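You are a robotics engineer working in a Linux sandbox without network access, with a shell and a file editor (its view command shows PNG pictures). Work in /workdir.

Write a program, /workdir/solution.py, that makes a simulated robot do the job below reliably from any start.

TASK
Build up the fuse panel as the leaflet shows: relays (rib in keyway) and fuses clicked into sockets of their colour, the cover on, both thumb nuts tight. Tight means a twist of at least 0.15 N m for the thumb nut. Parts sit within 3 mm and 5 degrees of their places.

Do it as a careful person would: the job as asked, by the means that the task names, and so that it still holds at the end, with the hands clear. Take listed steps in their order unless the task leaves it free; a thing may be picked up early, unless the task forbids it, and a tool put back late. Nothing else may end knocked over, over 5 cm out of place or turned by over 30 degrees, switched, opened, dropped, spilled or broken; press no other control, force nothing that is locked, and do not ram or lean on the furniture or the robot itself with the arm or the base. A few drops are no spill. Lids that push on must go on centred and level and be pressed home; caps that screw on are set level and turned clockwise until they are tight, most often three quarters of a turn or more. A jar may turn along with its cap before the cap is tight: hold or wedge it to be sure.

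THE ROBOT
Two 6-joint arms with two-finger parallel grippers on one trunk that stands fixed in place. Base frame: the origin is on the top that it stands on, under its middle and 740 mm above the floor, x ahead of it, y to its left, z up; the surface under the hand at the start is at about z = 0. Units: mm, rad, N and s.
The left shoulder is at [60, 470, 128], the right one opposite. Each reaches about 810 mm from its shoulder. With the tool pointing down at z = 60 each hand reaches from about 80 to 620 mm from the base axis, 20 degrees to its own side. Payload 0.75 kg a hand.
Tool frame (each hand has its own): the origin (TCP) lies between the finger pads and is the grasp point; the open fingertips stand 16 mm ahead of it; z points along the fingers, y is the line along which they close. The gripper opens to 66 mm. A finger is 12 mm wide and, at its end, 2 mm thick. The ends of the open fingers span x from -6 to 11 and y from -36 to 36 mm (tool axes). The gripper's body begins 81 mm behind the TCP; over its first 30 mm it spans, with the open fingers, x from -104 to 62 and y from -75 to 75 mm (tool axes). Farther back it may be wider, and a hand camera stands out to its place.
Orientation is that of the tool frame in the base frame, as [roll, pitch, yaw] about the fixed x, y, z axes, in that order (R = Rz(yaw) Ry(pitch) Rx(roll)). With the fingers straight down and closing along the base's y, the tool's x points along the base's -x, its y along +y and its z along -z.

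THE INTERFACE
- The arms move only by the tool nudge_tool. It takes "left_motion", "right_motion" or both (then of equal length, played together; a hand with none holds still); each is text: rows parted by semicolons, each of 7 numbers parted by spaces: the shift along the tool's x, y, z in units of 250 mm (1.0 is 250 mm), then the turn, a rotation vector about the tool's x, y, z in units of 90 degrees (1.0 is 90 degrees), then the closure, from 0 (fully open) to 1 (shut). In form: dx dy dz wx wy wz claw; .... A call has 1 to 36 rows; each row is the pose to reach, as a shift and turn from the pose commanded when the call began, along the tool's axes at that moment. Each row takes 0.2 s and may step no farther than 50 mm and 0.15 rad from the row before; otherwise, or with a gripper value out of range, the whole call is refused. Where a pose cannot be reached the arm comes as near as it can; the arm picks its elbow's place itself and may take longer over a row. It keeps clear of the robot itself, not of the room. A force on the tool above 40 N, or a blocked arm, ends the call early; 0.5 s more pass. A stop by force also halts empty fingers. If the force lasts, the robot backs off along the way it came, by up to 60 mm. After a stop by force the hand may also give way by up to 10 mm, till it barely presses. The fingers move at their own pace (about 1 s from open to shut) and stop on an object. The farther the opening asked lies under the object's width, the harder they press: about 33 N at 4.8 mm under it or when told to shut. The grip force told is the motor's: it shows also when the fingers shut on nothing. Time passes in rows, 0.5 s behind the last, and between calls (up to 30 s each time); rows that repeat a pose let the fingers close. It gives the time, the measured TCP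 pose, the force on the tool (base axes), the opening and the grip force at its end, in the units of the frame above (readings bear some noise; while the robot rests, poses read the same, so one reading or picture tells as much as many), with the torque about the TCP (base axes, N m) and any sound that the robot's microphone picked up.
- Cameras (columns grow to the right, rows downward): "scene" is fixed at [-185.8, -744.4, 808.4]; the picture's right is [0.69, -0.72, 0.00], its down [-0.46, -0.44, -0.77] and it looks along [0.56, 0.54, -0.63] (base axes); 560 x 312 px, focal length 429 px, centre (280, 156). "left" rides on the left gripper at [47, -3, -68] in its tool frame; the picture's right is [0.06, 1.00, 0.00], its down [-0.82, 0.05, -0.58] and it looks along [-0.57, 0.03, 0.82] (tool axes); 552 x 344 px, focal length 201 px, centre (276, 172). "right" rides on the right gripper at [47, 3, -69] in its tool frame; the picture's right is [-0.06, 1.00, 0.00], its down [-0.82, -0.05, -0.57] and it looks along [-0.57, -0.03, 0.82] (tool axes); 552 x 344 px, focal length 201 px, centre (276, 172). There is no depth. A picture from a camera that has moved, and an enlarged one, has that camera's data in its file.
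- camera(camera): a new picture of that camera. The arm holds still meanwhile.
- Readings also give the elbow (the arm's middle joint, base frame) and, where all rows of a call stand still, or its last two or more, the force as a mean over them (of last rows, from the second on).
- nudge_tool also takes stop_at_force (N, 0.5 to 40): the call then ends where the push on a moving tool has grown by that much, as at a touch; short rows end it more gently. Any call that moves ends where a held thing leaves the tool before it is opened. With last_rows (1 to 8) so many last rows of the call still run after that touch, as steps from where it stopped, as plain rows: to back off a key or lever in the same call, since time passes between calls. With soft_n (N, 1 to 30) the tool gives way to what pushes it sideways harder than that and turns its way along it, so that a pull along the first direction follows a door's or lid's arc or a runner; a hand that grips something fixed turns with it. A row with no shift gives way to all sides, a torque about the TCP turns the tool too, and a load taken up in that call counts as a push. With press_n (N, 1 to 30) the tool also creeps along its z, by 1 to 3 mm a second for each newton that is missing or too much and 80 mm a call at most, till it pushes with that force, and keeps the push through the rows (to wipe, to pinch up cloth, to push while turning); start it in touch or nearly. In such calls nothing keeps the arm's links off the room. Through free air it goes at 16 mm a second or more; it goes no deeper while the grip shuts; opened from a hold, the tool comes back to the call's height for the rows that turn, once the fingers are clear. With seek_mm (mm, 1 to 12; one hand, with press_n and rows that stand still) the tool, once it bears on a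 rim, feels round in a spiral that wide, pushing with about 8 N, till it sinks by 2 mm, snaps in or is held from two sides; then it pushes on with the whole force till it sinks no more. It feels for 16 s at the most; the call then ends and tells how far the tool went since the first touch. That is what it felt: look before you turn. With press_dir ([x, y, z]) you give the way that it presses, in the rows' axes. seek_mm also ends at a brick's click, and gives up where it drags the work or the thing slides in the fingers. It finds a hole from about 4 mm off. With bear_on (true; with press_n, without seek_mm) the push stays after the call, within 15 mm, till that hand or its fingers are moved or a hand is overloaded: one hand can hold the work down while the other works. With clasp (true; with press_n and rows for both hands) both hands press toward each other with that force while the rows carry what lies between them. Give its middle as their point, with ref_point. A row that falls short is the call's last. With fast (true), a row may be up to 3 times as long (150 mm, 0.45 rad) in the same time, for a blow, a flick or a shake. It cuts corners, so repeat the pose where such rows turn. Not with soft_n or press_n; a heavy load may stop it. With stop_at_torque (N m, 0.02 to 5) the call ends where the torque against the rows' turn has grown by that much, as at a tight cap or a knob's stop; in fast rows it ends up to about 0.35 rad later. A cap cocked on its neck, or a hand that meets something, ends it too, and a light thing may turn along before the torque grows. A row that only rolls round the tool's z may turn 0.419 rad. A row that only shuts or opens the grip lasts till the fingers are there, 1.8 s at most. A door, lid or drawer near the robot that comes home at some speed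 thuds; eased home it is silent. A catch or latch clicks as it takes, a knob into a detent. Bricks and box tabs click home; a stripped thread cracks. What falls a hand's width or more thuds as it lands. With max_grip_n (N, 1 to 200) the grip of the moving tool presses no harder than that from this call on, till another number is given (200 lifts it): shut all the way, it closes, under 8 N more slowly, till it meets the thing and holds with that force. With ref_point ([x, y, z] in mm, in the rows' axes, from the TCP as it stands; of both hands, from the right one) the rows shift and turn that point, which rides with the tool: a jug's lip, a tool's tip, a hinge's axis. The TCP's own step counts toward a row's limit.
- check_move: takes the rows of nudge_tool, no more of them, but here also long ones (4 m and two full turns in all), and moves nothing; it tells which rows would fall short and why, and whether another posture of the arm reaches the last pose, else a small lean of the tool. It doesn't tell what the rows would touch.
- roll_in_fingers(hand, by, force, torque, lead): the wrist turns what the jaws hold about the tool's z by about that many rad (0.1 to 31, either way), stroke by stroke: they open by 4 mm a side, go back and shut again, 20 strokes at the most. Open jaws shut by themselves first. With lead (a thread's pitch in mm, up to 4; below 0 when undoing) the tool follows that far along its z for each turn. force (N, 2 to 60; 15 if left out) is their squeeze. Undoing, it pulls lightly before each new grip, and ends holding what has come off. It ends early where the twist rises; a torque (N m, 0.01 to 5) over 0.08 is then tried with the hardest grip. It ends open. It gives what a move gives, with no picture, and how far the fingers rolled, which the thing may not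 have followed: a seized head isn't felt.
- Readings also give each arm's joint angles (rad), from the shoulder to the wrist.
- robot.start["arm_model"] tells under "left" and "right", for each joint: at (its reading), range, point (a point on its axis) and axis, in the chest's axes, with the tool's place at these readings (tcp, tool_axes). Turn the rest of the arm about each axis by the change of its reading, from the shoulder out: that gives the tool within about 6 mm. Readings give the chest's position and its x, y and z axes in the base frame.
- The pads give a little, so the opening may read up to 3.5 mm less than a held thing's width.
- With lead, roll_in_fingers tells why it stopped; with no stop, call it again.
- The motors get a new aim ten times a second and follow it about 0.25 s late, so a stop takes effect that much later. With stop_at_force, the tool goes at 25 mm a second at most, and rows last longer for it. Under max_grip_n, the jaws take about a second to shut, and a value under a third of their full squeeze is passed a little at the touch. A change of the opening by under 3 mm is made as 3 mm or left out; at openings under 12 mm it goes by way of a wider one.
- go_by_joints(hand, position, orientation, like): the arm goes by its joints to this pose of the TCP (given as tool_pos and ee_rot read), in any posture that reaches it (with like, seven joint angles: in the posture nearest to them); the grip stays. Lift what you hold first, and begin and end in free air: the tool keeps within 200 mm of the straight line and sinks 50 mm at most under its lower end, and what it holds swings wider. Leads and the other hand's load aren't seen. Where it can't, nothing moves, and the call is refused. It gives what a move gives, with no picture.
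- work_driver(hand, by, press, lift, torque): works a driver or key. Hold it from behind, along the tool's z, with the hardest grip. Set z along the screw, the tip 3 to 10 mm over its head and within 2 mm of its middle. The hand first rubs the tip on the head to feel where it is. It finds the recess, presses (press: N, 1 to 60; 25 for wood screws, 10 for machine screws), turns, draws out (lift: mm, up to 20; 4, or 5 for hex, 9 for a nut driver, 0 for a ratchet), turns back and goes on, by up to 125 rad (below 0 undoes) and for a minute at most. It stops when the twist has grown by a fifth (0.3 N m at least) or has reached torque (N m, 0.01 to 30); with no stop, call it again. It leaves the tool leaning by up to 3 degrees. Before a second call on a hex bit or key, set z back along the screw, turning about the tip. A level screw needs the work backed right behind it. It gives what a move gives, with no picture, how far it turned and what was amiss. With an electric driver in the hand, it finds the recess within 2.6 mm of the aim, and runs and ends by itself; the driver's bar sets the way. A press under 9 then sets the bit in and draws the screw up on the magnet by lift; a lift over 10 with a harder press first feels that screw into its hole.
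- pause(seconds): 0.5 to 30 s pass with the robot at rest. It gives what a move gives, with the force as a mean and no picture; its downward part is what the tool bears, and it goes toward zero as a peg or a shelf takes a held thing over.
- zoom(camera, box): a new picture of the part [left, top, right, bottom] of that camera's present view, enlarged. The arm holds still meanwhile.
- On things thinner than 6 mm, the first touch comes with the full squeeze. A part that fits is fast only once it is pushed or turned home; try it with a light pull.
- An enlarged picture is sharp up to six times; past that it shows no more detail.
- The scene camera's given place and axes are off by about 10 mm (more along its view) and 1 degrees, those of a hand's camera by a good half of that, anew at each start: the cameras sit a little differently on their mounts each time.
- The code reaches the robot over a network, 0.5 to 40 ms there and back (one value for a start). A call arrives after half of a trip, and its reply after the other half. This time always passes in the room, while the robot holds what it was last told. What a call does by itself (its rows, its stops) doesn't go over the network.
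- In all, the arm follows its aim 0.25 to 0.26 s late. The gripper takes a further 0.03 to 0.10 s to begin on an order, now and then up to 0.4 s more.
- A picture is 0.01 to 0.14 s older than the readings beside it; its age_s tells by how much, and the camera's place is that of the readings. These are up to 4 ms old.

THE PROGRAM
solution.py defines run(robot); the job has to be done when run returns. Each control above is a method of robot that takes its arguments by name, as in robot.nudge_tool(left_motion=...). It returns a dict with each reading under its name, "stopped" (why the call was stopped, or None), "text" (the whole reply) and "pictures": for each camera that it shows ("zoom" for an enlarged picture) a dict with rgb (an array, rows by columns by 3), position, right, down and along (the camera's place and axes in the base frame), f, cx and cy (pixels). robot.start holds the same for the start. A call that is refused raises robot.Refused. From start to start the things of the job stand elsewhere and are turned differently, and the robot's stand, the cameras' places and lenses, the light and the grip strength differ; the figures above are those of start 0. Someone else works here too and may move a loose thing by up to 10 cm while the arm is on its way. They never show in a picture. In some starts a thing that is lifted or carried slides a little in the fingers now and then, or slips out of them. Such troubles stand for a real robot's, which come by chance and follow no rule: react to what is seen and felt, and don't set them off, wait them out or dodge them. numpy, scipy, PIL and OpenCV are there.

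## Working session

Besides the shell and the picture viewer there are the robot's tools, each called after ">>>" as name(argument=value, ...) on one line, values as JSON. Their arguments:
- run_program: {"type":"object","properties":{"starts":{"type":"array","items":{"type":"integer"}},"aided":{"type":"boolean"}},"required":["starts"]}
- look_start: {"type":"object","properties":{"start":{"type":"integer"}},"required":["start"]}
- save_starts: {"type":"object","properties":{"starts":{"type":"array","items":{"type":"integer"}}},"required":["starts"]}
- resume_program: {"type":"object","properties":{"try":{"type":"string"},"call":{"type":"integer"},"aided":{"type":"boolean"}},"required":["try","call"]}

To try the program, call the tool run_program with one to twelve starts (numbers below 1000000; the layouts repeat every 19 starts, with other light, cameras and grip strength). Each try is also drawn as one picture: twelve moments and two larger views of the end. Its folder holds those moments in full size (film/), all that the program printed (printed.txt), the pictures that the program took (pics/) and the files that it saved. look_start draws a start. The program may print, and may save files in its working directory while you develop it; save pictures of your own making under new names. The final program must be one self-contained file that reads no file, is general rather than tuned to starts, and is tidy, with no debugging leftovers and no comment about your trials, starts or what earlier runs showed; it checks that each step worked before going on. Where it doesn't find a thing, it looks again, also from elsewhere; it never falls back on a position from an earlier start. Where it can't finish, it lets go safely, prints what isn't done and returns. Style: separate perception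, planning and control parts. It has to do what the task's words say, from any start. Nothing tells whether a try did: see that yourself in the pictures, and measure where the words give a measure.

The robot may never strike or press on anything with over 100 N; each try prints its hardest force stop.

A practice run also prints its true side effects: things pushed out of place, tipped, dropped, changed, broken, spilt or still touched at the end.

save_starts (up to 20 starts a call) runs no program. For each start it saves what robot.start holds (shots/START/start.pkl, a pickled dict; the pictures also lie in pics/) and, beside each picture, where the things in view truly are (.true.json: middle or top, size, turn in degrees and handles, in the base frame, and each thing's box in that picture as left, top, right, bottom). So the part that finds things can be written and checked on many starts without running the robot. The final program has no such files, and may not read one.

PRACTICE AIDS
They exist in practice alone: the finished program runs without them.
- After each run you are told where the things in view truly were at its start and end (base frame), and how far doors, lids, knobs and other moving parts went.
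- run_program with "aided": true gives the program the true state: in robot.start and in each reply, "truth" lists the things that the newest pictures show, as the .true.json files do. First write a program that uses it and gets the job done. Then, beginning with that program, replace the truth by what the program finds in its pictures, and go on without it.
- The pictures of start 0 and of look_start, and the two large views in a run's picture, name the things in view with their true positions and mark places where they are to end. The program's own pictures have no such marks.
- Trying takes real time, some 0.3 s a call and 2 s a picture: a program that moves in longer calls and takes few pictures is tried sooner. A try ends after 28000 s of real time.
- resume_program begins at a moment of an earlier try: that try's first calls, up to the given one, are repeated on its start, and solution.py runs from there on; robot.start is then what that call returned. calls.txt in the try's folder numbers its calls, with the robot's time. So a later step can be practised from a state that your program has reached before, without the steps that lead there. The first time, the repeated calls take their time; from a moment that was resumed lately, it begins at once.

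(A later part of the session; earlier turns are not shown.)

```bash
cd /workdir; sed -n 380,724p src/4_perception.py
```

```text
            found += [(score * odds, odds, Thing(kind, colour, pose)) for score, pose in best[:3 if odds == 1 else 1]]
    rated = []
    for rank, (_, odds, thing) in enumerate(sorted(found, key=lambda one: -one[0])):
        if rank < 5 or thing.pose[2, 2] > 0.9:
            area = settle_on_edges(view, thing)
            rated.append((area * odds * (1 + 0.35 * ramp(read_print(view, thing) or 0, 0.45, 0.7)), thing))
    return max(rated, key=lambda one: one[0], default=(0, None))[1]


def find_again(view, thing):
    """The thing as a close view shows it, near where it was and turned much the same; or None.

    Glare lowers the score, but a thing that has gone scores below zero. A part that shows well
    also tells its height by its size, and a relay tells by its print where its rib is.
    """
    again = Thing(thing.kind, thing.colour, Matcher(view, thing.place, thing.colour, thing.kind, 14).match(thing.pose)[1])
    settle_on_edges(view, again)
    distance, angle = gap(again.pose, thing.pose)
    if again.score < 0 or distance > (13 if again.score > 0.5 else 5) or angle > deg(15 if again.score > 0.5 else 5):
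        return None
    if again.score > 0.65 and thing.kind in (FUSE, RELAY):
        spot = view.spotlight(again.place, thing.kind.radius + 12, 0.2)
        fit = fit_thing([spot], again, level_prior(again.pose, 10, 0.003), (1.5, 1, 0.6))
        if fit.share > 0.7 and gap(fit.pose, again.pose)[0] < 10:
            again.pose = between(again.pose, fit.pose, 0.8)
    legible = read_print(view, again)
    return again if legible is None or legible > 0.6 else None


def blobs(view, colour, height, table):
    """Patches of a colour that could be things on the table: how good the view of each is, and its point."""
    scale = view.f / (view.eye[2] - height)
    mask = np.uint8(patches(view.rgb, colour, scale) * view.clear > 0.5)
    mask = cv2.morphologyEx(mask, cv2.MORPH_OPEN, disc(scale * (10 if colour == "white" else 6)))
    _, _, stats, centres = cv2.connectedComponentsWithStats(mask)
    for area, uv in zip(stats[1:, cv2.CC_STAT_AREA], centres[1:]):
        point = view.on_level(uv, height)
        area *= (view.depth(point) / view.f) ** 2 * view.depth(point) / norm(point - view.eye)
        if 110 < area < 4000 and cv2.pointPolygonTest(table, point[:2], True) > 12:
            steep = (view.eye[2] - height) / norm(point - view.eye)
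            yield steep + view.shows(point, 30) + min(area, 500) / 2000, point


def find_things(views, colour, kinds, table, supports=()):
    """All things of a colour and of the given kinds that the views show within the table's outline."""
    found, misses = [], []
    height = kinds[0].rests[0][1] + 4
    candidates = [(quality, point, view) for view in views for quality, point in blobs(view, colour, height, table)]
    for _, point, view in sorted(candidates, key=lambda one: -one[0]):
        for _ in range(3):
            rest = view.without([corners for thing in found for corners in thing.hulls(3)])
            spot = rest.spotlight(point, 32, 1.0)
            left = (likeness(spot.rgb, colour) * spot.clear).sum()
            known = any(norm(thing.place - point) < 25 for thing in found)
            if left < (330 if known else 100) or sum(norm(miss - point) < 15 for miss in misses) > 1:
                break
            thing = locate(rest, point, colour, kinds, supports)
            if thing is None or thing.score < 0.45 or any(norm(thing.place - other.place) < 18 for other in found):
                misses.append(point)
                break
            found.append(thing)
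    return found


# ---- a thing in the fingers

@functools.cache
def creases(kind):
    """Points along the edges of a body and its blades: place, direction, and the normals of the two faces."""
    rows = []
    for corners in [kind.body] + [box.corners() for box, _, _ in kind.trimmings if kind is FUSE]:
        hull = ConvexHull(corners)
        for one, others in enumerate(hull.neighbors):
            for other in others[others > one]:
                normals = hull.equations[[one, other], :3]
                a, b = corners[np.intersect1d(hull.simplices[one], hull.simplices[other])]
                count = round(norm(b - a) / 2) * (normals[0] @ normals[1] < 0.9)
                rows += [(a + (b - a) * (k + 0.5) / count, (b - a) / norm(b - a), *normals) for k in range(count)]
    return tuple(np.array(column, np.float32) for column in zip(*rows))


def lasting_edges(views):
    """Thin edges that all the views have in common, upright ones and level ones; strong ones count 1."""
    maps = []
    for upright in (1, 0):
        smooth = [cv2.GaussianBlur(np.log(view.rgb + 12), (0, 0), 2.5 - 1.3 * upright, sigmaY=1.2 + 0.6 * upright)
                  for view in views]
        slope = np.min([norm(cv2.Sobel(image, -1, upright, 1 - upright)) / 8 for image in smooth], 0)
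        crest = slope >= cv2.dilate(slope, np.ones((3 - 2 * upright, 1 + 2 * upright)))
        maps.append(crest * slope ** 2 / (slope ** 2 + 0.013 ** 2))
    return maps


class HandFit:
    """The pose in the tool's frame at which a held thing shows, and the share of its edges that fit there.

    The views are of the same part of the picture, with the hand in different places, so the
    background drops out. The thing may have slid along the pads and swung about the closing line.
    """

    # Blur (mm), candidates kept, then steps and their numbers: swing (degrees), across, sideways, along the sight.
    SEARCH = ((0.5, 6, (4, 0.7, 0.8, 3), (8, 14, 2, 1)), (0.3, 3, (1.5, 0.3, 0.3, 1), (2, 2, 2, 2)),
              (0.18, 1, (0.6, 0.12, 0.15, 0.4), (2, 2, 1, 2)))

    def __init__(self, views, load):
        self.load, self.lens = load, copy.copy(views[-1])
        self.lens.pose = inv(self.lens.tool) @ self.lens.pose
        sight = (load.place - self.lens.eye) * [1, 0, 1]
        self.axes = np.array([np.cross(Y, sight) / norm(sight), Y, sight / norm(sight)])
        edges, scale = lasting_edges(views), self.lens.f / self.lens.depth(load.place)
        coloured = cv2.blur(np.mean([likeness(view.rgb, load.colour, 0.5) for view in views], 0), (5, 5))
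        self.coloured = 0.4 + 0.6 * ramp(cv2.dilate(coloured, np.ones((int(2 * scale) | 1,) * 2)), 0.1, 0.6)
        best = [(0.0, 0.0, 0.0, np.zeros(3))]
        for blur, keep, steps, counts in self.SEARCH:
            self.edges = [np.minimum(cv2.GaussianBlur(one, (0, 0), blur * scale) * 2.5 * blur * scale, 1) for one in edges]
            swings, *lines = [np.arange(-n, n + 1) * step for step, n in zip(steps, counts)]
            grid = np.stack(np.meshgrid(*lines), -1).reshape(-1, 3)
            found = [self.best_shift(swing + by, shift + grid) for _, _, swing, shift in best for by in deg(swings)]
            best = sorted(found, key=lambda one: -one[0])[:keep]
        _, self.share, swing, shift = best[0]
        self.pose = frame(rot(Y, swing) @ load.pose[:3, :3], load.place + shift @ self.axes)

    def best_shift(self, swing, shifts):
        """The best of the shifts for the thing swung by an angle: merit, share, swing and shift."""
        points, tangents, *normals = creases(self.load.kind)
        R, places = rot(Y, swing) @ self.load.pose[:3, :3], self.load.place + shifts @ self.axes
        toward = ((self.lens.eye - places) @ R)[:, None].astype(np.float32) - points
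        half = self.load.kind.size / 2 - 0.3
        ends = np.array([(side * half - points) / (toward + 1e-6) for side in (-1, 1)])
        enters, leaves = ends.min(0).max(-1), ends.max(0).min(-1)
        seen = np.logical_or(*((toward * normal).sum(-1) > 0 for normal in normals)) & ((enters > leaves) | (leaves < 0.02))
        weight = seen * norm(np.cross(toward, tangents)) / norm(toward)
        uv = self.lens.pixels(places[:, None] + points @ R.T)
        found = np.where(abs(tangents @ R[1]) > 0.7, sample(self.edges[1], uv), sample(self.edges[0], uv))
        found *= np.where((abs(points) < half + 0.4).all(1), sample(self.coloured, uv), 0.7)
        odd = np.minimum(norm(shifts / [3, 0.8, 1.5]) ** 2 + (swing / deg(4)) ** 2, 9 + norm(shifts / [6, 0.8, 3]) ** 2)
        merit = ((found - 0.35) * weight).sum(1) - odd / 2
        k = merit.argmax()
        return merit[k], found[k] @ weight[k] / weight[k].sum(), swing, shifts[k]


# ---- big things, found by where they cover the table

class Chart:
    """What the views tell of each cell of the table top: whether one saw it bare, and how white it looked."""

    CELL, LOW, HIGH = 3.0, np.array([-60, -800]), np.array([840, 720])

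    def __init__(self, views):
        axes = [np.arange(low, high, self.CELL) for low, high in zip(self.LOW, self.HIGH)]
        grid = np.stack(np.meshgrid(*axes, [0], indexing="ij"), -1)[:, :, 0]
        self.bare, self.white, count = (np.zeros(grid.shape[:2], np.float32) for _ in range(3))
        for view in views:
            uv = view.pixels(grid)
            seen = np.float32(sample(view.clear, uv) * view.holds(uv) * (view.depth(grid) > 30))
            rgb = cv2.blur(view.rgb, (3, 3))
            bare = cv2.morphologyEx(likeness(rgb, "table"), cv2.MORPH_OPEN, np.ones((7, 7)))
            self.bare = np.maximum(self.bare, seen * sample(bare, uv))
            self.white += seen * sample(likeness(rgb, "white"), uv)
            count += seen
        self.white /= np.maximum(count, 1)
        self.seen = count > 0.5

    def cells(self, points):
        """Points as columns and rows for OpenCV."""
        return np.round((points[:, 1::-1] - self.LOW[::-1]) / self.CELL).astype(np.int32)

    def points(self, cells):
        return np.reshape(cells, (-1, 2))[:, ::-1] * self.CELL + self.LOW

    def table(self):
        """The outline of the table top."""
        bare = cv2.morphologyEx(np.uint8(self.bare > 0.6), cv2.MORPH_OPEN, np.ones((5, 5)))
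        _, labels, stats, _ = cv2.connectedComponentsWithStats(bare)
        large = stats[:, cv2.CC_STAT_AREA] > 0.2 * stats[1:, cv2.CC_STAT_AREA].max()
        return np.float32(self.points(cv2.convexHull(cv2.findNonZero(np.uint8(large[labels] * bare)))))

    def search(self, kind, turns):
        """The white thing whose footprint best covers the table, with bare table around it."""
        half, best = int(kind.radius / self.CELL) + 8, (-np.inf, None)
        maps = np.dstack([self.white - self.bare, self.bare])
        maps = cv2.copyMakeBorder(maps, half, half, half, half, cv2.BORDER_CONSTANT)
        offsets = np.stack(np.mgrid[-half:half + 1, -half:half + 1], -1) * self.CELL
        for turn in turns:
            beyond = (abs(offsets @ rot(Z, turn)[:2, :2]) - kind.size[:2] / 2).max(-1)
            inside, around = (beyond < 0) & (beyond > -24), (beyond > 0) & (beyond < 15)
            weights = np.float32(np.dstack([inside / inside.sum(), around / around.sum()]))
            _, score, _, cell = cv2.minMaxLoc(cv2.matchTemplate(maps, weights, cv2.TM_CCORR))
            if score > best[0]:
                best = score, frame(rot(Z, turn), [*self.points(cell)[0], kind.rests[0][1]])
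        return Thing(kind, "white", best[1], best[0])

    def explain(self, corners):
        """Strike out the cells under a convex solid."""
        for layer in (self.white, self.seen.view(np.uint8)):
            cv2.fillConvexPoly(layer, cv2.convexHull(self.cells(corners)), 0)

    def clutter(self, table):
        """Tall boxes over the patches of the table that are covered by something unknown."""
        covered = cv2.fillConvexPoly(np.zeros(self.seen.shape, np.uint8), self.cells(table), 1)
        covered = cv2.morphologyEx(covered * self.seen * (self.bare < 0.3), cv2.MORPH_OPEN, np.ones((11, 11)))
        blots = [self.points(c) for c in cv2.findContours(covered, cv2.RETR_EXTERNAL, cv2.CHAIN_APPROX_SIMPLE)[0]]
        return [Box((*patch.min(0) - 10, 0), (*patch.max(0) + 10, 260)) for patch in blots]


def fit_footprint(views, thing):
    """The pose at which a big thing's outline parts it from the bare table."""
    skin = np.vstack([box.skin(30) for box in thing.boxes()])
    near = [view for view in views if (view.holds(view.pixels(skin)) & (view.depth(skin) > 30)).any()]
    layers = [(view, cv2.GaussianBlur(1 - likeness(view.rgb, "table"), (0, 0), 1.0)) for view in near]
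    if not layers:
        return thing.pose
    prior = level_prior(thing.pose, 0.01, 1e-4) + np.diag([0.3, 0.3, 0, 0, 0, 3e4])
    return Fit(layers, silhouette(thing.kind.body, 6), thing.pose, (8, 5, 3), prior, 0.3).pose


# ---- the panel

def label_outline():
    rows = []
    for socket in SOCKETS:
        a, b = socket.label_half
        for side in (-1, 1):
            rows += [(socket.label + [side * a, u * b, 0], Y, side * X) for u in np.linspace(-0.85, 0.85, 8)]
            rows += [(socket.label + [u * a, side * b, 0], X, side * Y) for u in np.linspace(-0.6, 0.6, 4)]
    return tuple(np.array(column) for column in zip(*rows))


LABEL_OUTLINE = label_outline()


def search_panel(view, guess, span, turns):
    """A rough pose of the panel, from the pattern of its coloured labels within span of the guess."""
    cell = 2.0
    half = np.array([160, 160]) + span
    grid = np.stack(np.meshgrid(*[np.arange(-h, h + 1, cell) for h in half], [0], indexing="ij"), -1)[:, :, 0]
    uv = view.pixels(apply(guess, grid))
    flat = sample(view.rgb, uv) * view.holds(uv)[..., None]
    maps = {}
    for colour in {socket.colour for socket in SOCKETS}:
        patch = cv2.blur(likeness(flat, colour), (13, 4))
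        maps[colour] = patch - np.maximum(np.roll(patch, 6, 0), np.roll(patch, -6, 0))
    labels, n = np.array([socket.label for socket in SOCKETS]), int(span / cell)
    best, cells = -np.inf, None
    for turn, scale in itertools.product(turns, (0.85, 0.92, 1.0, 1.08, 1.16)):
        index = np.round((scale * (labels @ rot(Z, turn).T)[:, :2] + half) / cell).astype(int)
        score = sum(maps[s.colour][i - n:i + n + 1, j - n:j + n + 1] for (i, j), s in zip(index, SOCKETS))
        if score.max() > best:
            best, cells = score.max(), index + np.unravel_index(score.argmax(), score.shape) - n
    model, seen = [], []
    for (i, j), socket in zip(cells, SOCKETS):
        window = np.s_[max(i - 4, 0):i + 5, max(j - 6, 0):j + 7]
        patch = maps[socket.colour][window]
        if patch.max() > 0.2:
            weight = np.clip(patch - 0.7 * patch.max(), 0, None)[..., None]
            model.append(socket.label)
            seen.append(view.pixels(apply(guess, (weight * grid[window]).sum((0, 1)) / weight.sum())))
    if len(model) < 6:
        return None
    model, seen = np.array(model), np.array(seen)
    size = view.depth(guess[:3, 3]) / view.f

    def miss(v):
        off = (view.pixels(apply(guess @ twist(v), model)) - seen) * size
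        return np.r_[off.ravel(), v * [0.005, 0.005, 0.1, 15, 15, 3]]

    start = np.r_[(cells * cell - half - labels[:, :2]).mean(0), 0, 0, 0, 0]
    return guess @ twist(least_squares(miss, start, loss="soft_l1").x)


def fit_labels(views, guess, reaches, prior=np.eye(6) * 1e-4):
    layers = [(view, np.minimum(2 * view.rgb.max(2) - view.rgb.min(2), 255)) for view in views]
    return Fit(layers, lambda view, pose: LABEL_OUTLINE, guess, reaches, prior, 25)


def fingertip_outline(width):
    """The edges of both fingertips that stand out in the hand camera's picture."""
    upper, lower = np.array([8.16, width / 2 + 0.2, 16.0]), np.array([-2.0, width / 2 + 0.3, 16.07])
    outer, inner = np.array([0.207, 0.421, -1]), np.array([-0.419, 0.133, -1])
    rows = [(upper + 1.75 * Y + back * outer, outer, X) for back in range(2, 19, 2)]
    rows += [(lower + back * inner, inner, -Y) for back in range(2, 19, 2)]
    rows += [(upper + share * (lower - upper), X, -Y) for share in np.linspace(0.2, 0.8, 6)]
    return tuple(np.vstack([column, np.array(column) * [1, -1, 1]]) for column in zip(*rows))


def fit_fingertips(view):
    """Where the tool's frame shows in a view of the open fingers."""
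    outline, image = fingertip_outline(view.width), -np.sqrt(view.rgb.mean(2))
    prior = np.diag([0.003] * 3 + [1e4] * 3)
    shifts = [(0, 0, 0), (-6, 0, 8), (6, 0, -8), (-10, 0, 15), (0, 7, 0), (0, -7, 0), (6, 0, 4), (-6, 0, -4)]
    fits = [Fit([(view, image)], lambda view, pose: outline, view.tool @ frame(p=shift), (6, 4, 2, 1, 0.6), prior, 1.0)
            for shift in shifts]
    return max(fits, key=lambda fit: fit.matched)


class Calibration:
    """Solves for both arms' joint offsets and camera mounts, and the panel's place.

    It is fed with fits of the panel's labels and of the fingertips.
    """

    SPREAD = np.r_[[0.04] * 6, [7.0] * 3, [0.012] * 3]
    NOISE = np.diag(np.r_[[0.3] * 3, [0.0015] * 3] ** 2)

    def __init__(self, arms):
        self.arms, self.records = list(arms), []
        self.place, self.has_panel = np.zeros(3), False

    @property
    def panel(self):
        return frame(rot(Z, self.place[2]), [self.place[0], self.place[1], PANEL_HEIGHT])

    def add(self, arm, view, fit, of_panel=True):
        if of_panel and not self.has_panel:
            self.place = np.r_[fit.pose[:2, 3], np.arctan2(fit.pose[1, 0], fit.pose[0, 0])]
            self.has_panel = True
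        spread = 8 * np.linalg.inv(fit.information + np.eye(6) * 1e-4) + self.NOISE
        self.records.append((arm, view.read, inv(view.pose) @ fit.pose, np.linalg.inv(spread), of_panel))
        for patience in (3000, 300, 30, 12):
            self.improve(patience)

    def improve(self, patience):
        """One Gauss-Newton step; records that miss by much more than patience (chi square) count little."""
        state = np.r_[self.place, *[np.r_[arm.offsets, arm.mount_error] for arm in self.arms]]
        prior = np.r_[0, 0, 0, np.tile(self.SPREAD ** -2, len(self.arms))]
        normal, pull = np.diag(prior + 1e-9), prior * state
        for arm, read, seen, information, of_panel in self.records:
            points, axes, tool = arm.chain.links(read + arm.offsets)
            camera = tool @ arm.mount @ twist(arm.mount_error)
            target = self.panel if of_panel else tool
            miss = untwist(inv(camera @ seen) @ target)
            own, R, origin = camera[:3, :3].T, target[:3, :3], target[:3, 3]
            J = np.zeros((len(state), 6))
            first = 3 + 12 * self.arms.index(arm)
            if of_panel:
                J[0, :3], J[1, :3], J[2, 3:] = X, Y, Z
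                J[first:first + 6] = -np.c_[np.cross(axes, origin - points), axes]
            J[first + 6:first + 12] = -np.vstack([np.c_[own, 0 * own], np.c_[np.cross(own, origin - camera[:3, 3]), own]])
            J = np.c_[J[:, :3] @ R, J[:, 3:] @ R]
            weight = information / (1 + miss @ information @ miss / patience)
            normal, pull = normal + J @ weight @ J.T, pull + J @ weight @ miss
        state -= np.linalg.solve(normal, pull)
        self.place = state[:3]
        for k, arm in enumerate(self.arms):
            arm.offsets, arm.mount_error = state[3 + 12 * k:9 + 12 * k], state[9 + 12 * k:15 + 12 * k]
```

```bash
cd /workdir; cat src/5_scene.py src/6_planning.py
```

```text
# ---- what is where

COLOURS = {"red": [FUSE], "orange": [FUSE], "yellow": [FUSE], "green": [FUSE], "blue": [FUSE, RELAY],
           "purple": [RELAY], "white": [RELAY], "dark": [NUT]}


class Scene:
    """The panel, its sockets, the loose things, and what only stands in the way."""

    def __init__(self):
        self.panel, self.table = None, None
        self.steps = leaflet_steps()
        self.places = [place for step in self.steps for place in step]
        self.things, self.fixtures, self.clutter = [], [], []
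        self.failed_tools = []

    def fitted(self):
        return [Thing(place.kind, place.colour, place.seats(self.panel)[0]) for place in self.places if place.filled]

    def panel_boxes(self):
        boxes = [box.at(self.panel) for box in PANEL_BOXES]
        return boxes + [box for thing in self.fitted() for box in thing.boxes()[:2 if thing.kind is COVER else 1]]

    def boxes(self, without=()):
        """All obstacles. Until the table is surveyed, the arms keep high and do not reach far beyond the panel."""
        if self.table is None:
            far = 400 if self.panel is None else self.panel[0, 3] + 180
            return robot_boxes() + [Box((far, -800, 0), (800, 300, 300)), Box((0, -700, 0), (700, 700, 60))]
        things = [box for thing in self.things + self.fixtures if thing not in without for box in thing.boxes()]
        return robot_boxes() + self.panel_boxes() + self.clutter + things

    def survey(self, views):
        """Take stock from views that cover the table."""
        chart = Chart(views)
        self.table, self.fixtures, self.things = chart.table(), [], []
        for kind, span in ((LEAFLET, 46), (RACKS[0], 90), (RACKS[1], 90)):
            fixture = chart.search(kind, deg(np.arange(-span, span, 2)))
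            if fixture.score > 0.9:
                fixture.pose = fit_footprint(views, fixture)
                self.fixtures.append(fixture)
                chart.explain(fixture.hulls(5)[0])
        self.update(views)
        for box in self.boxes():
            chart.explain(box.corners(25 + box.corners()[:, 2].max() / 3))
        self.clutter = chart.clutter(self.table)

    def of_kind(self, kind):
        return [thing for thing in self.things if thing.kind is kind]

    def racks(self):
        return [fixture for fixture in self.fixtures if fixture.kind in RACKS]

    def on_panel(self, thing):
        return thing.place[2] > PANEL_HEIGHT and self.panel_boxes()[0].beside(thing.place) < 4

    def rack_around(self, thing):
        """The rack in which a part's blades stick, or None."""
        upright = thing.pose[2, 2] > 0.9 and thing.place[2] > RACK_HEIGHT
        return next((rack for rack in self.racks() if upright and rack.boxes()[0].beside(thing.place) < 12), None)

    def neighbours(self, thing):
        """The small things near a thing, nearest first."""
        away = {other: norm(other.place - thing.place) for other in self.things if other.kind is not COVER}
        return sorted((other for other in away if other is not thing and away[other] < 80), key=away.get)

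    def distrust(self, tool):
        """A cost for tool poses that are like those with which something failed."""
        return sum(2.0 for failed in self.failed_tools if all(np.less(gap(failed, tool), (25, 0.3))))

    def count_as_loose(self, socket):
        """Take the part in a socket for one that still has to be put in."""
        part = Thing(socket.kind, socket.colour, shifted(socket.seats(self.panel)[0], socket.started / 2 * Z))
        part.checked, socket.filled = True, False
        self.things.append(part)

    def missing(self, things):
        """How many of each sort of thing the rest of the job needs beyond the given ones."""
        needed = [(place.colour, place.kind) for place in self.places if not place.filled]
        return collections.Counter(needed) - collections.Counter((thing.colour, thing.kind) for thing in things)

    def find_cover(self, views):
        """The cover in a list, if its handle shows with room for the rest of it."""
        others = Obstacles(robot_boxes() + self.panel_boxes() + [box for thing in self.fixtures for box in thing.boxes()])
        covers = [cover for cover in find_things(views, "dark", [COVER], self.table)
                  if others.clearance(cover.boxes()[1].skin(20)) > -12
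                  and cv2.pointPolygonTest(self.table, cover.place[:2], True) > 60]
        return sorted(covers, key=lambda cover: -cover.score)[:1]

    def distractions(self, colour):
        """Convex solids that could pass for a loose thing of that colour, or that hide the table."""
        hulls = [box.corners(4) for box in robot_boxes() + [WIRES.at(self.panel)]]
        hulls += [socket.label_box(self.panel).corners(3) for socket in SOCKETS if socket.colour == colour]
        hulls += [thing.hulls(3)[0] for thing in self.fitted()]
        for thing in self.fixtures + self.of_kind(COVER):
            if thing.kind is LEAFLET or colour in ("white", "dark"):
                hulls += thing.hulls(6 if thing.kind is LEAFLET else 3)
        return hulls + [box.corners(4) for box in self.panel_boxes() if colour == "dark"]

    def update(self, views, close=False):
        """Replace what was known of the things that the views should show by what they do show.

        Glare can look like a part, so a faint find, or one on the panel, counts only if its like is missing.
        """
        for rack in self.racks() if close else ():
            rack.pose = fit_footprint(views, rack)
        if self.missing(self.things)["dark", COVER]:
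            self.things += self.find_cover([view.without(self.distractions("dark")) for view in views])
        supports = [rack.boxes()[0] for rack in self.racks()] + self.panel_boxes()[:1]
        found, kept = [], self.of_kind(COVER)
        for colour, kinds in COLOURS.items():
            hulls = self.distractions(colour)
            hulls += [corners for thing in found if colour in ("white", "dark") for corners in thing.hulls(3)]
            cleared = [view.without(hulls) for view in views]
            found += find_things(cleared, colour, kinds, self.table, supports)
            for thing in self.things:
                if thing.colour == colour and thing.kind in kinds:
                    replaced = any(other.colour == colour and norm(other.place - thing.place) < 22 for other in found)
                    if not replaced and all(view.shows(thing.place) < 0.8 for view in cleared):
                        kept.append(thing)
        for thing in found:
            thing.checked = close and max(view.shows(thing.place, 30) for view in views) > 0.9
        self.things = []
        for thing in sorted(found + kept, key=lambda thing: self.on_panel(thing) / 4 - thing.score):
            if self.missing(self.things)[thing.colour, thing.kind] or thing.score > 0.6 and not self.on_panel(thing):
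                self.things.append(thing)


# ======================================================================================
# Planning
# ======================================================================================

class Obstacles:
    """Boxes that the arms have to keep clear of."""

    def __init__(self, boxes):
        self.boxes = list(boxes)
        self.turns = np.array([box.pose[:3, :3] for box in self.boxes], np.float32)
        self.centres = np.array([box.pose[:3, 3] for box in self.boxes], np.float32)
        self.halves = np.array([box.half for box in self.boxes], np.float32)
        self.extents = np.einsum("bij,bj->bi", abs(self.turns), self.halves)

    def clearance(self, points, radii=0.0, limit=30.0):
        """The least distance from the balls to a box, at most limit; negative if they overlap."""
        reach = np.max(radii) + limit
        near = ((self.centres + self.extents > points.min(0) - reach)
                & (self.centres - self.extents < points.max(0) + reach)).all(1)
        if not near.any():
            return limit
        local = (points.astype(np.float32) - self.centres[near, None]) @ self.turns[near]
        beyond = abs(local) - self.halves[near, None]
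        distance = norm(np.maximum(beyond, 0)) + np.minimum(beyond.max(2), 0)
        return min(float((distance - radii).min()), limit)


def arm_balls(chain, q):
    """Balls that cover the forearm and the wrist."""
    points = chain.links(q)[0]
    return points[2] + np.linspace(0, 1, 8)[:, None] * (points[3] - points[2]), 45.0


def room(chain, q, obstacles, hand, limit=30.0):
    """Clearance of the hand (points and radii) and the forearm from the obstacles and the table."""
    points, radii = apply(chain.tool(q), hand[0]), hand[1]
    return min(obstacles.clearance(points, radii, limit), float((points[:, 2] - radii).min()) + 1.0,
               obstacles.clearance(*arm_balls(chain, q), limit))


BODY = Obstacles(robot_boxes())


def into_body(arm, tool, width):
    """How far the arm at a pose reaches into the margin around the robot's body, which goes by the joints as read."""
    return -room(arm.chain, arm.chain.joints(tool) - arm.offsets, BODY, hand_points(width), 0.0)


def route(chain, start, goal, obstacles, hand):
    """Joint angles to pass through from start to goal, or None. Tight ends may stay as tight as they are."""
    ends = [(chain.tool(q)[:3, 3], room(chain, q, obstacles, hand) - 2) for q in (start, goal)]
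    chance = np.random.default_rng(0)

    def free(a, b, wanted):
        count = int(np.sum(abs(b - a) * [650, 650, 500, 220, 220, 110]) / 25) + 1
        for k in sorted(range(1, count + 1), key=lambda k: -(k & -k)):
            q = a + (b - a) * k / count
            at = chain.tool(q)[:3, 3]
            needed = min(wanted, *(tight + 0.1 * max(norm(at - end) - 20, 0) for end, tight in ends))
            if room(chain, q, obstacles, hand) < needed:
                return False
        return True

    def raised(q, height, stray):
        lifted = chain.joints(shifted(chain.tool(q), height * np.r_[stray * chance.uniform(-1, 1, 2), 1]))
        if chain.slack(lifted) > 0 and abs(lifted - q).max() < 1:
            return lifted
        bend = np.array([0, -1, stray * chance.uniform(0, 1), 0, 0, 0])
        return np.clip(q + bend * height / 450, chain.LOW, chain.HIGH)

    def level(a, b, stray):
        """Joint angles between a and b, with the wrist on a straight or bowed line."""
        first, last = (chain.links(q)[0][3] for q in (a, b))
        bow, pace, steps = stray * chance.uniform(-150, 150, 3) * [1, 1, 0], 3 ** (stray * chance.uniform(-1, 1)), []
        for share in (0.25, 0.5, 0.75):
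            q, wrist = a + (b - a) * share ** pace, first + (last - first) * share + bow * np.sin(np.pi * share)
            points, _, tool = chain.links(q)
            moved = chain.joints(shifted(tool, wrist - points[3]))
            steps.append(moved if chain.slack(moved) > 0 and abs(moved - q).max() < 1.2 else q)
        return steps

    def paths():
        yield [goal]
        for height, stray in itertools.product((50, 80, 120, 170, 230, 290), [0] + [0.4, 1] * 8):
            a, b = raised(start, height, stray), raised(goal, height, stray)
            yield [a, *level(a, b, stray), b, goal]
        for height in (30, 80, 160) * 25:
            a, b = raised(start, height, 0.8), raised(goal, height, 0.8)
            c, d = a + chance.uniform(0, 0.5) * (b - a), b + chance.uniform(0, 0.5) * (a - b)
            c[1:3] = d[1:3] = chance.uniform(-0.8, 0.1), chance.uniform(0.9, 1.9)
            yield [a, c, d, b, goal]

    for wanted in (22, 10, 4):
        for path in paths():
            if all(free(a, b, wanted) for a, b in zip([start] + path, path)):
                return path
    return None


def looking_at(arm, point, distance, heading, lean=0.0, aside=0.0):
    """The tool's pose that shows a point in the clear part of the picture, above the fingertips.

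    With lean and aside zero the camera sees the point from straight above; heading turns the
    hand about the vertical.
    """
    R = rot(Z, heading) @ DOWN @ rot(X, aside) @ rot(Y, lean + deg(10))
    sight = np.array([-np.sin(deg(10)), 0, np.cos(deg(10))])
    return frame(R, np.asarray(point, float) - R @ (arm.mount[:3, 3] + distance * sight))


def viewpoints(arm, point, distances, headings):
    """Reachable joint angles for a look at a point, those that look straightest down and are nearest first."""
    found, now = [], arm.q
    leans = deg([0, -15, 15, -30, 30, -45])
    for (rank, distance), heading, lean, aside in itertools.product(enumerate(distances), headings, leans, leans[:5]):
        q = arm.chain.joints(looking_at(arm, point, distance, heading, lean, aside))
        if arm.chain.slack(q) > 0.05:
            found.append((np.hypot(lean, aside) + 0.2 * rank + 0.04 * abs(q - now).sum(), q))
    return [q for _, q in sorted(found, key=lambda one: one[0])]


def arm_boxes(chain, q, width):
    """Boxes around an arm that stands still."""
    points, _, tool = chain.links(q)
    finger = finger_sections(width)
    pieces = [np.vstack([piece, piece * [1, -1, 1]]).reshape(-1, 3)
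              for piece in (finger[:6], finger[5:9], finger[8:11], finger[10:])]
    boxes = [Box(piece.min(0) - 8, piece.max(0) + 8, tool) for piece in pieces + [box.corners() for box in HAND_BODY]]
    for a, b in ((points[0], points[2]), (points[2], points[3])):
        along = (b - a) / norm(b - a)
        across = rot(Z, q[0]) @ Y
        pose = frame(np.column_stack([np.cross(across, along), across, along]), a)
        boxes.append(Box((-60, -50, -40), (60, 50, norm(b - a) + 40), pose))
    return boxes


def calibration_postures(arm, panel, obstacles, count=11):
    """Views of the panel's labels in postures that differ as much as possible."""
    chance, hand, found = np.random.default_rng(1), hand_points(66), []
    for _ in range(500):
        target = apply(panel, [-20, arm.sign * chance.uniform(-10, 50), 0])
        pose = looking_at(arm, target, chance.uniform(170, 300), chance.uniform(-np.pi, np.pi),
                          deg(chance.uniform(-35, 28)), deg(chance.uniform(-22, 22)))
        q = arm.chain.joints(pose)
        if arm.chain.slack(q) > 0.05 and room(arm.chain, q, obstacles, hand) >= 30:
            found.append((q * [2, 2, 2, 1, 1.5, 0.6], q))
    chosen = found[:1]
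    while 0 < len(chosen) < min(count, len(found)):
        chosen.append(max(found, key=lambda one: min(norm(one[0] - other[0]) for other in chosen)))
    return [q for _, q in sorted(chosen, key=lambda one: one[0][5])]
```

```bash
cd /workdir; cat src/7_moves.py
```

```text
# ---- how to take a part and where to bring it

HOVER = 42.0
RUN_UP = -18 * X  # a seat is approached from this side


class Hold:
    """A way to hold a thing, in its frame: the fingers close along `axis`, point along `approach` and end at `tip`."""

    def __init__(self, kind, axis, approach, tip, cost):
        along = kind.visible @ axis
        self.axis, self.width, self.cost = axis, np.ptp(along), cost
        R = np.column_stack([np.cross(axis, approach), axis, approach])
        self.tool = frame(R, tip + axis * (along.min() + along.max()) / 2 - R @ TIP)


def top_holds(kind, axes, leans, height):
    """Holds from the part's top, with the fingertips at a height in it. The slanted ones also reach a lying part."""
    holds = []
    for axis, way, lean in itertools.product(axes, (1, -1), sorted({*deg(leans), *-deg(leans)}, key=abs)):
        approach, side = rot(way * axis, lean) @ -Z, np.cross(Z, axis)
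        deepest = abs(side) @ kind.size / 2 - 1.3 - 5.1 * np.cos(lean)
        sideways = min(2.5 * abs(np.sin(lean)), deepest if abs(lean) > 0.3 else 0)
        holds.append(Hold(kind, way * axis, approach, side * np.sign(approach @ side) * sideways + height * Z, 0.0))
    return holds


# Deep holds stand a hard pull; fitting holds leave room for the socket and the neighbours.
DEEP_HOLDS = {kind: top_holds(kind, [axis], [33, 40, 47], -4.5) for kind, axis in ((FUSE, Y), (RELAY, X))}
FITTING_HOLDS = {kind: top_holds(kind, [X, Y], [0, 15, 28, 35, 41, 47], 2.6) for kind in (FUSE, RELAY)}
FITTING_HOLDS[COVER] = [Hold(COVER, axis, rot(axis, lean) @ -Z, -5 * Z, 2 * abs(lean))
                        for axis in (X, -X) for lean in deg([0, 12, -12, 25, -25, 38, -38])]
FITTING_HOLDS[NUT] = [Hold(NUT, axis, -Z, np.cross(Z, axis) * TIP[0] - 4.5 * Z, 0.0)
                      for axis in (rot(Z, turn) @ X for turn in deg(np.arange(0, 360, 15)))]


def carrying_holds(thing):
    """Holds from above on a thing as it lies."""
    axes = np.vstack([np.eye(3), -np.eye(3)])
    down = axes[np.argmin(axes @ thing.pose[2, :3])]
    half = abs(down) @ thing.kind.size / 2
    holds = []
    for axis, lean in itertools.product(axes[abs(axes @ down) < 0.5], deg([0, 20, -20, 38, -38, 52, -52])):
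        approach, across = rot(axis, lean) @ down, np.cross(axis, down)
        deep = min(half - 1.3 - 5.1 * abs(np.sin(lean)), 5)
        depths = [(deep, 0)] + ([(9 - half, 0.5)] if half > 10 and not axis[2] else [])
        for (depth, cost), shift in itertools.product(depths, (0, 6, -6)):
            tip = depth * down + (shift + 3 * np.sin(lean)) * across
            holds.append(Hold(thing.kind, axis, approach, tip, cost + abs(shift) / 15 + abs(lean) / 3 + abs(axis[2]) * 1.2))
    return holds


def lowest_tip(R):
    """The point of the shut fingertips that touches first when the tool comes down turned by R."""
    return TIP - np.clip(R[2] * 8, -1, 1) * [5.1, 2, 0]


def from_above(tool):
    return tool[2, 2] < -0.5 and abs(tool[2, 1]) < 0.35


def access(arm, tool, obstacles, widths, ease):
    """The widest of the openings with which the hand can come down to a pose, and a cost for tightness; or None.

    ease is how far the joints have to stay from their limits.
    """
    low = arm.chain.joints(tool)
    if arm.chain.slack(low) < ease:
        return None
    high = arm.chain.joints(shifted(tool, HOVER * Z))
    slack = min(arm.chain.slack(low), arm.chain.slack(high))
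    if slack < ease or abs(high - low).max() > 0.5:
        return None
    for width in widths:
        hand = hand_points(width)
        if room(arm.chain, low, obstacles, hand, 8.0) > 0 and room(arm.chain, high, obstacles, hand, 8.0) > 3:
            clear = obstacles.clearance(apply(tool, hand[0]), hand[1], 8.0)
            return width, 1 / (0.5 + clear) + 0.04 / (0.04 + slack) + (widths[0] - width) / 8
    return None


def touches(point, obstacles, ease):
    """Ways to set the shut fingertips on a point, as cost, arm and tool pose; upright ones cost least."""
    found, leans = [], deg([0, 12, -12, 27, -27, 45])
    for heading, lean, aside in itertools.product(deg(np.arange(0, 360, 30)), leans, leans[:5]):
        R = rot(Z, heading) @ DOWN @ rot(X, aside) @ rot(Y, lean)
        tool = frame(R, point - R @ lowest_tip(R))
        for arm in obstacles:
            if free := access(arm, tool, obstacles[arm], [0], ease):
                found.append((free[1] + 3 * np.hypot(lean, aside), arm, tool))
    return sorted(found, key=lambda one: one[0])


class Move:
    """Take a thing with an arm and a hold, and bring it to a pose: a seat in `place`, or else a spot on the table.

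    support is the pose at which the other hand holds down what the thing is drawn out of.
    """

    def __init__(self, thing, arm, hold, opening, cost):
        self.thing, self.arm, self.hold, self.opening, self.cost = thing, arm, hold, opening, cost
        self.goal = self.place = self.support = None

    def to(self, goal, place, cost):
        move = copy.copy(self)
        move.goal, move.place, move.cost = goal, place, self.cost + cost
        return move


def cheapest(moves):
    return min(moves, key=lambda move: move.cost, default=None)


class MovePlanner:
    """Plans the moves of one thing. obstacles holds, for each arm, everything but that thing."""

    def __init__(self, thing, obstacles, scene):
        self.thing, self.obstacles, self.scene = thing, obstacles, scene

    def take(self, pose, arm, hold, ease=0.2):
        """The start of a move for the thing at a pose on the table, or None."""
        tool = pose @ hold.tool
        found = from_above(tool) and access(arm, tool, self.obstacles[arm], hold.width + np.array([14, 9, 5]), ease)
        if not found:
            return None
        cost = found[1] + hold.cost + max(0, tool[2, 2] + 0.65) * 8 + self.scene.distrust(tool)
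        return Move(self.thing, arm, hold, found[0], cost)

    def takes(self, holds):
        """The ways to take the thing where it lies, best first."""
        moves = [move for arm in self.obstacles for hold in holds if (move := self.take(self.thing.pose, arm, hold, 0.0))]
        return sorted(moves, key=lambda move: move.cost)

    def best_seat(self, arm, hold, places):
        """Seat, place and cost for the part in that hold, or None."""
        seats = []
        for place in places:
            for seat in place.seats(self.scene.panel):
                tool = seat @ hold.tool
                if found := access(arm, shifted(tool, place.started * Z), self.obstacles[arm], [hold.width + 3], 0.1):
                    cramped = into_body(arm, shifted(tool, RUN_UP + HOVER * Z), found[0]) / 4
                    seats.append((seat, place, found[1] + 1 + hold.tool[2, 2] + cramped + self.scene.distrust(tool)))
        return min(seats, key=lambda one: one[2], default=None)

    def straight_in(self, places):
        """The best move that ends in one of the places, or None."""
        return cheapest(take.to(*seat) for take in self.takes(FITTING_HOLDS[self.thing.kind])
                        if (seat := self.best_seat(take.arm, take.hold, places)))

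    def out_of_rack(self, rack):
        """The best move from a rack to a free spot, with the other hand on the rack; or None."""
        inner, top = rack.kind.size[:2] / 2 - 12, RACK_HEIGHT / 2 + 2
        supports = sorted(((cost + norm(spot - self.thing.place) / 15, arm, tool)
                           for spot in Box((*-inner, top), (*inner, top), rack.pose).skin(24)
                           for cost, arm, tool in touches(spot, self.obstacles, 0.1)[::3]), key=lambda one: one[0])
        takes = []
        for take in self.takes(DEEP_HOLDS[self.thing.kind]):
            chain, grasp = take.arm.chain, self.thing.pose @ take.hold.tool
            swept = [chain.joints(rocked(shifted(grasp, up * Z), way)) for up in (0, 25) for way in (-1, 1)]
            taker = Obstacles(box for q in swept for box in arm_boxes(chain, q, take.hold.width))
            for cost, arm, tool in supports:
                if arm is not take.arm and access(arm, tool, taker, [0], 0.1):
                    take.support, take.cost = tool, take.cost + cost
                    takes.append(take)
                    break
        return self.lay_down(self.resting_poses(24), takes) if takes else None

    @functools.cache
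    def free_spots(self, count):
        """Free patches of the table with their costs; roomy patches near the panel are best."""
        obstacles = next(iter(self.obstacles.values()))
        grid = [np.array([x, y, 10.0]) for x in range(90, 500, 20) for y in range(-400, 460, 20)]
        rated = [(norm(spot - self.scene.panel[:3, 3]) / 12 - clear, spot) for spot in grid
                 if (clear := obstacles.clearance(spot[None], 0, 65)) > 34 and norm(spot - self.thing.place) > 30]
        spots = []
        for cost, spot in sorted(rated, key=lambda one: one[0]):
            if len(spots) < count and all(norm(spot - other) > 50 for _, other in spots):
                spots.append((cost / 30 + 1.5, spot))
        return spots

    def resting_poses(self, count):
        rests = [(R, height) for R, height, odds in self.thing.kind.rests if odds == 1]
        rests += [(rot(Y, -np.pi / 2), 4.5)] if self.thing.kind is FUSE else []
        return [(cost, frame(rot(Z, yaw) @ R, [spot[0], spot[1], height]))
                for cost, spot in self.free_spots(count) for R, height in rests for yaw in deg(np.arange(0, 360, 30))]

    def lay_down(self, poses, takes=None):
        """The best move that ends at one of the poses (cost, pose), or None."""
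        moves, poses = [], sorted(poses, key=lambda one: one[0])
        for tried, take in enumerate(takes or self.takes(carrying_holds(self.thing))):
            if moves and tried >= 24:
                break
            for cost, pose in poses:
                if moves and take.cost + cost > cheapest(moves).cost:
                    break
                if put := self.take(pose, take.arm, take.hold):
                    moves.append(take.to(pose, None, cost + put.cost - take.hold.cost))
        return cheapest(moves)

    def lay_ready(self, poses, ways):
        """The best move to one of the poses from which one of the ways (a cost for each arm and hold) leads on; or None."""
        stages = []
        for cost, pose in poses:
            onward = [take.cost + ways[way] for way in ways if (take := self.take(pose, *way))]
            if onward:
                stages.append((cost + min(onward) - 0.1 * len(onward), pose))
        return self.lay_down(stages)

    def to_stage(self, places):
        """The best move to a spot from which the part can go straight into one of the places, or None."""
        seats = {(arm, hold): seat[2] for arm in self.obstacles for hold in FITTING_HOLDS[self.thing.kind]
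                 if (seat := self.best_seat(arm, hold, places))}
        return self.lay_ready(self.resting_poses(24), seats)

    def into_the_open(self, away_from=None):
        """The best move to a free spot, if possible one within reach of both arms; or None."""
        return self.lay_down([(cost + abs(pose[1, 3]) / 150, pose) for cost, pose in self.resting_poses(24)[::2]
                              if away_from is None or norm(pose[:3, 3] - away_from) > 120])

    def ready_to_tip(self):
        """The best move, without tipping the thing, to a spot from which it can be tipped onto its usual side; or None."""
        thing, rests = self.thing, self.resting_poses(24)[::2]
        tippings = {(arm, hold): 0 for arm in self.obstacles for hold in carrying_holds(thing)
                    if any(self.take(pose, arm, hold) for _, pose in rests)}
        poses = [(cost, frame(rot(Z, yaw) @ thing.pose[:3, :3], [spot[0], spot[1], thing.rest_height]))
                 for cost, spot in self.free_spots(24) for yaw in deg(np.arange(0, 360, 30))]
        return self.lay_ready(poses, tippings)

    def best_move(self, places):
        """The next move toward one of the places, or None; an awkward way straight in gives way to an easy detour."""
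        rack = self.scene.rack_around(self.thing)
        if rack and (supported := self.out_of_rack(rack)):
            return supported
        direct = self.straight_in(places)
        if direct and direct.cost < 3:
            return direct
        detour = self.to_stage(places)
        if direct and not (detour and detour.cost + 1 < direct.cost):
            return direct
        return detour or self.into_the_open() or self.ready_to_tip()

    def drag(self):
        """How to slide the thing, with shut fingertips on its top, to where it can be taken: arm, tool pose, shift."""
        place, obstacles = self.thing.place, next(iter(self.obstacles.values()))
        top = np.r_[place[:2], self.thing.top]
        tight = min(obstacles.clearance(place[None]), 14) - 1
        shifts = []
        for length, turn in itertools.product((20, 40, 65, 95), deg(np.arange(0, 360, 15))):
            shift = rot(Z, turn) @ X * length
            if obstacles.clearance(place + np.linspace(0, 1, 12)[:, None] * shift) > tight:
                shifts.append((length / 6 - obstacles.clearance((place + shift)[None], 0, 45), shift))
        ways = touches(top, self.obstacles, 0.03)[:60]
        for _, shift in sorted(shifts, key=lambda one: one[0]):
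            for _, arm, tool in ways:
                along = (shifted(tool, share * shift) for share in (1, 0.75, 0.5, 0.25))
                if all(access(arm, pose, self.obstacles[arm], [0], 0.03) for pose in along):
                    return arm, tool, shift
        return None


def free_place(arm, obstacles, scene):
    """A pose on a free patch of the table at which the arm can let go of its load."""
    load = arm.load
    held = (arm.pose @ load.pose)[:3, :3]
    rests = [(rot(Z, turn) @ R @ rot(Z, spin), height) for R, height, _ in load.kind.rests
             for turn in deg(np.arange(0, 360, 30)) for spin in (0, np.pi) if spin == 0 or load.kind is FUSE]
    rests.sort(key=lambda rest: rest[1] / 10 + gap(frame(rest[0]), frame(held))[1] / 3)
    planner = MovePlanner(Thing(load.kind, load.colour, arm.pose @ load.pose), {arm: obstacles}, scene)
    for R, height in rests:
        for _, spot in planner.free_spots(16):
            pose = frame(R, [spot[0], spot[1], height])
            tool = pose @ inv(load.pose)
            if from_above(tool) and not scene.distrust(tool):
                if access(arm, shifted(tool, 2 * Z), obstacles, [arm.width + 12], 0.1):
                    return pose
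    raise Trouble(f"there is no place for the {load}")
```

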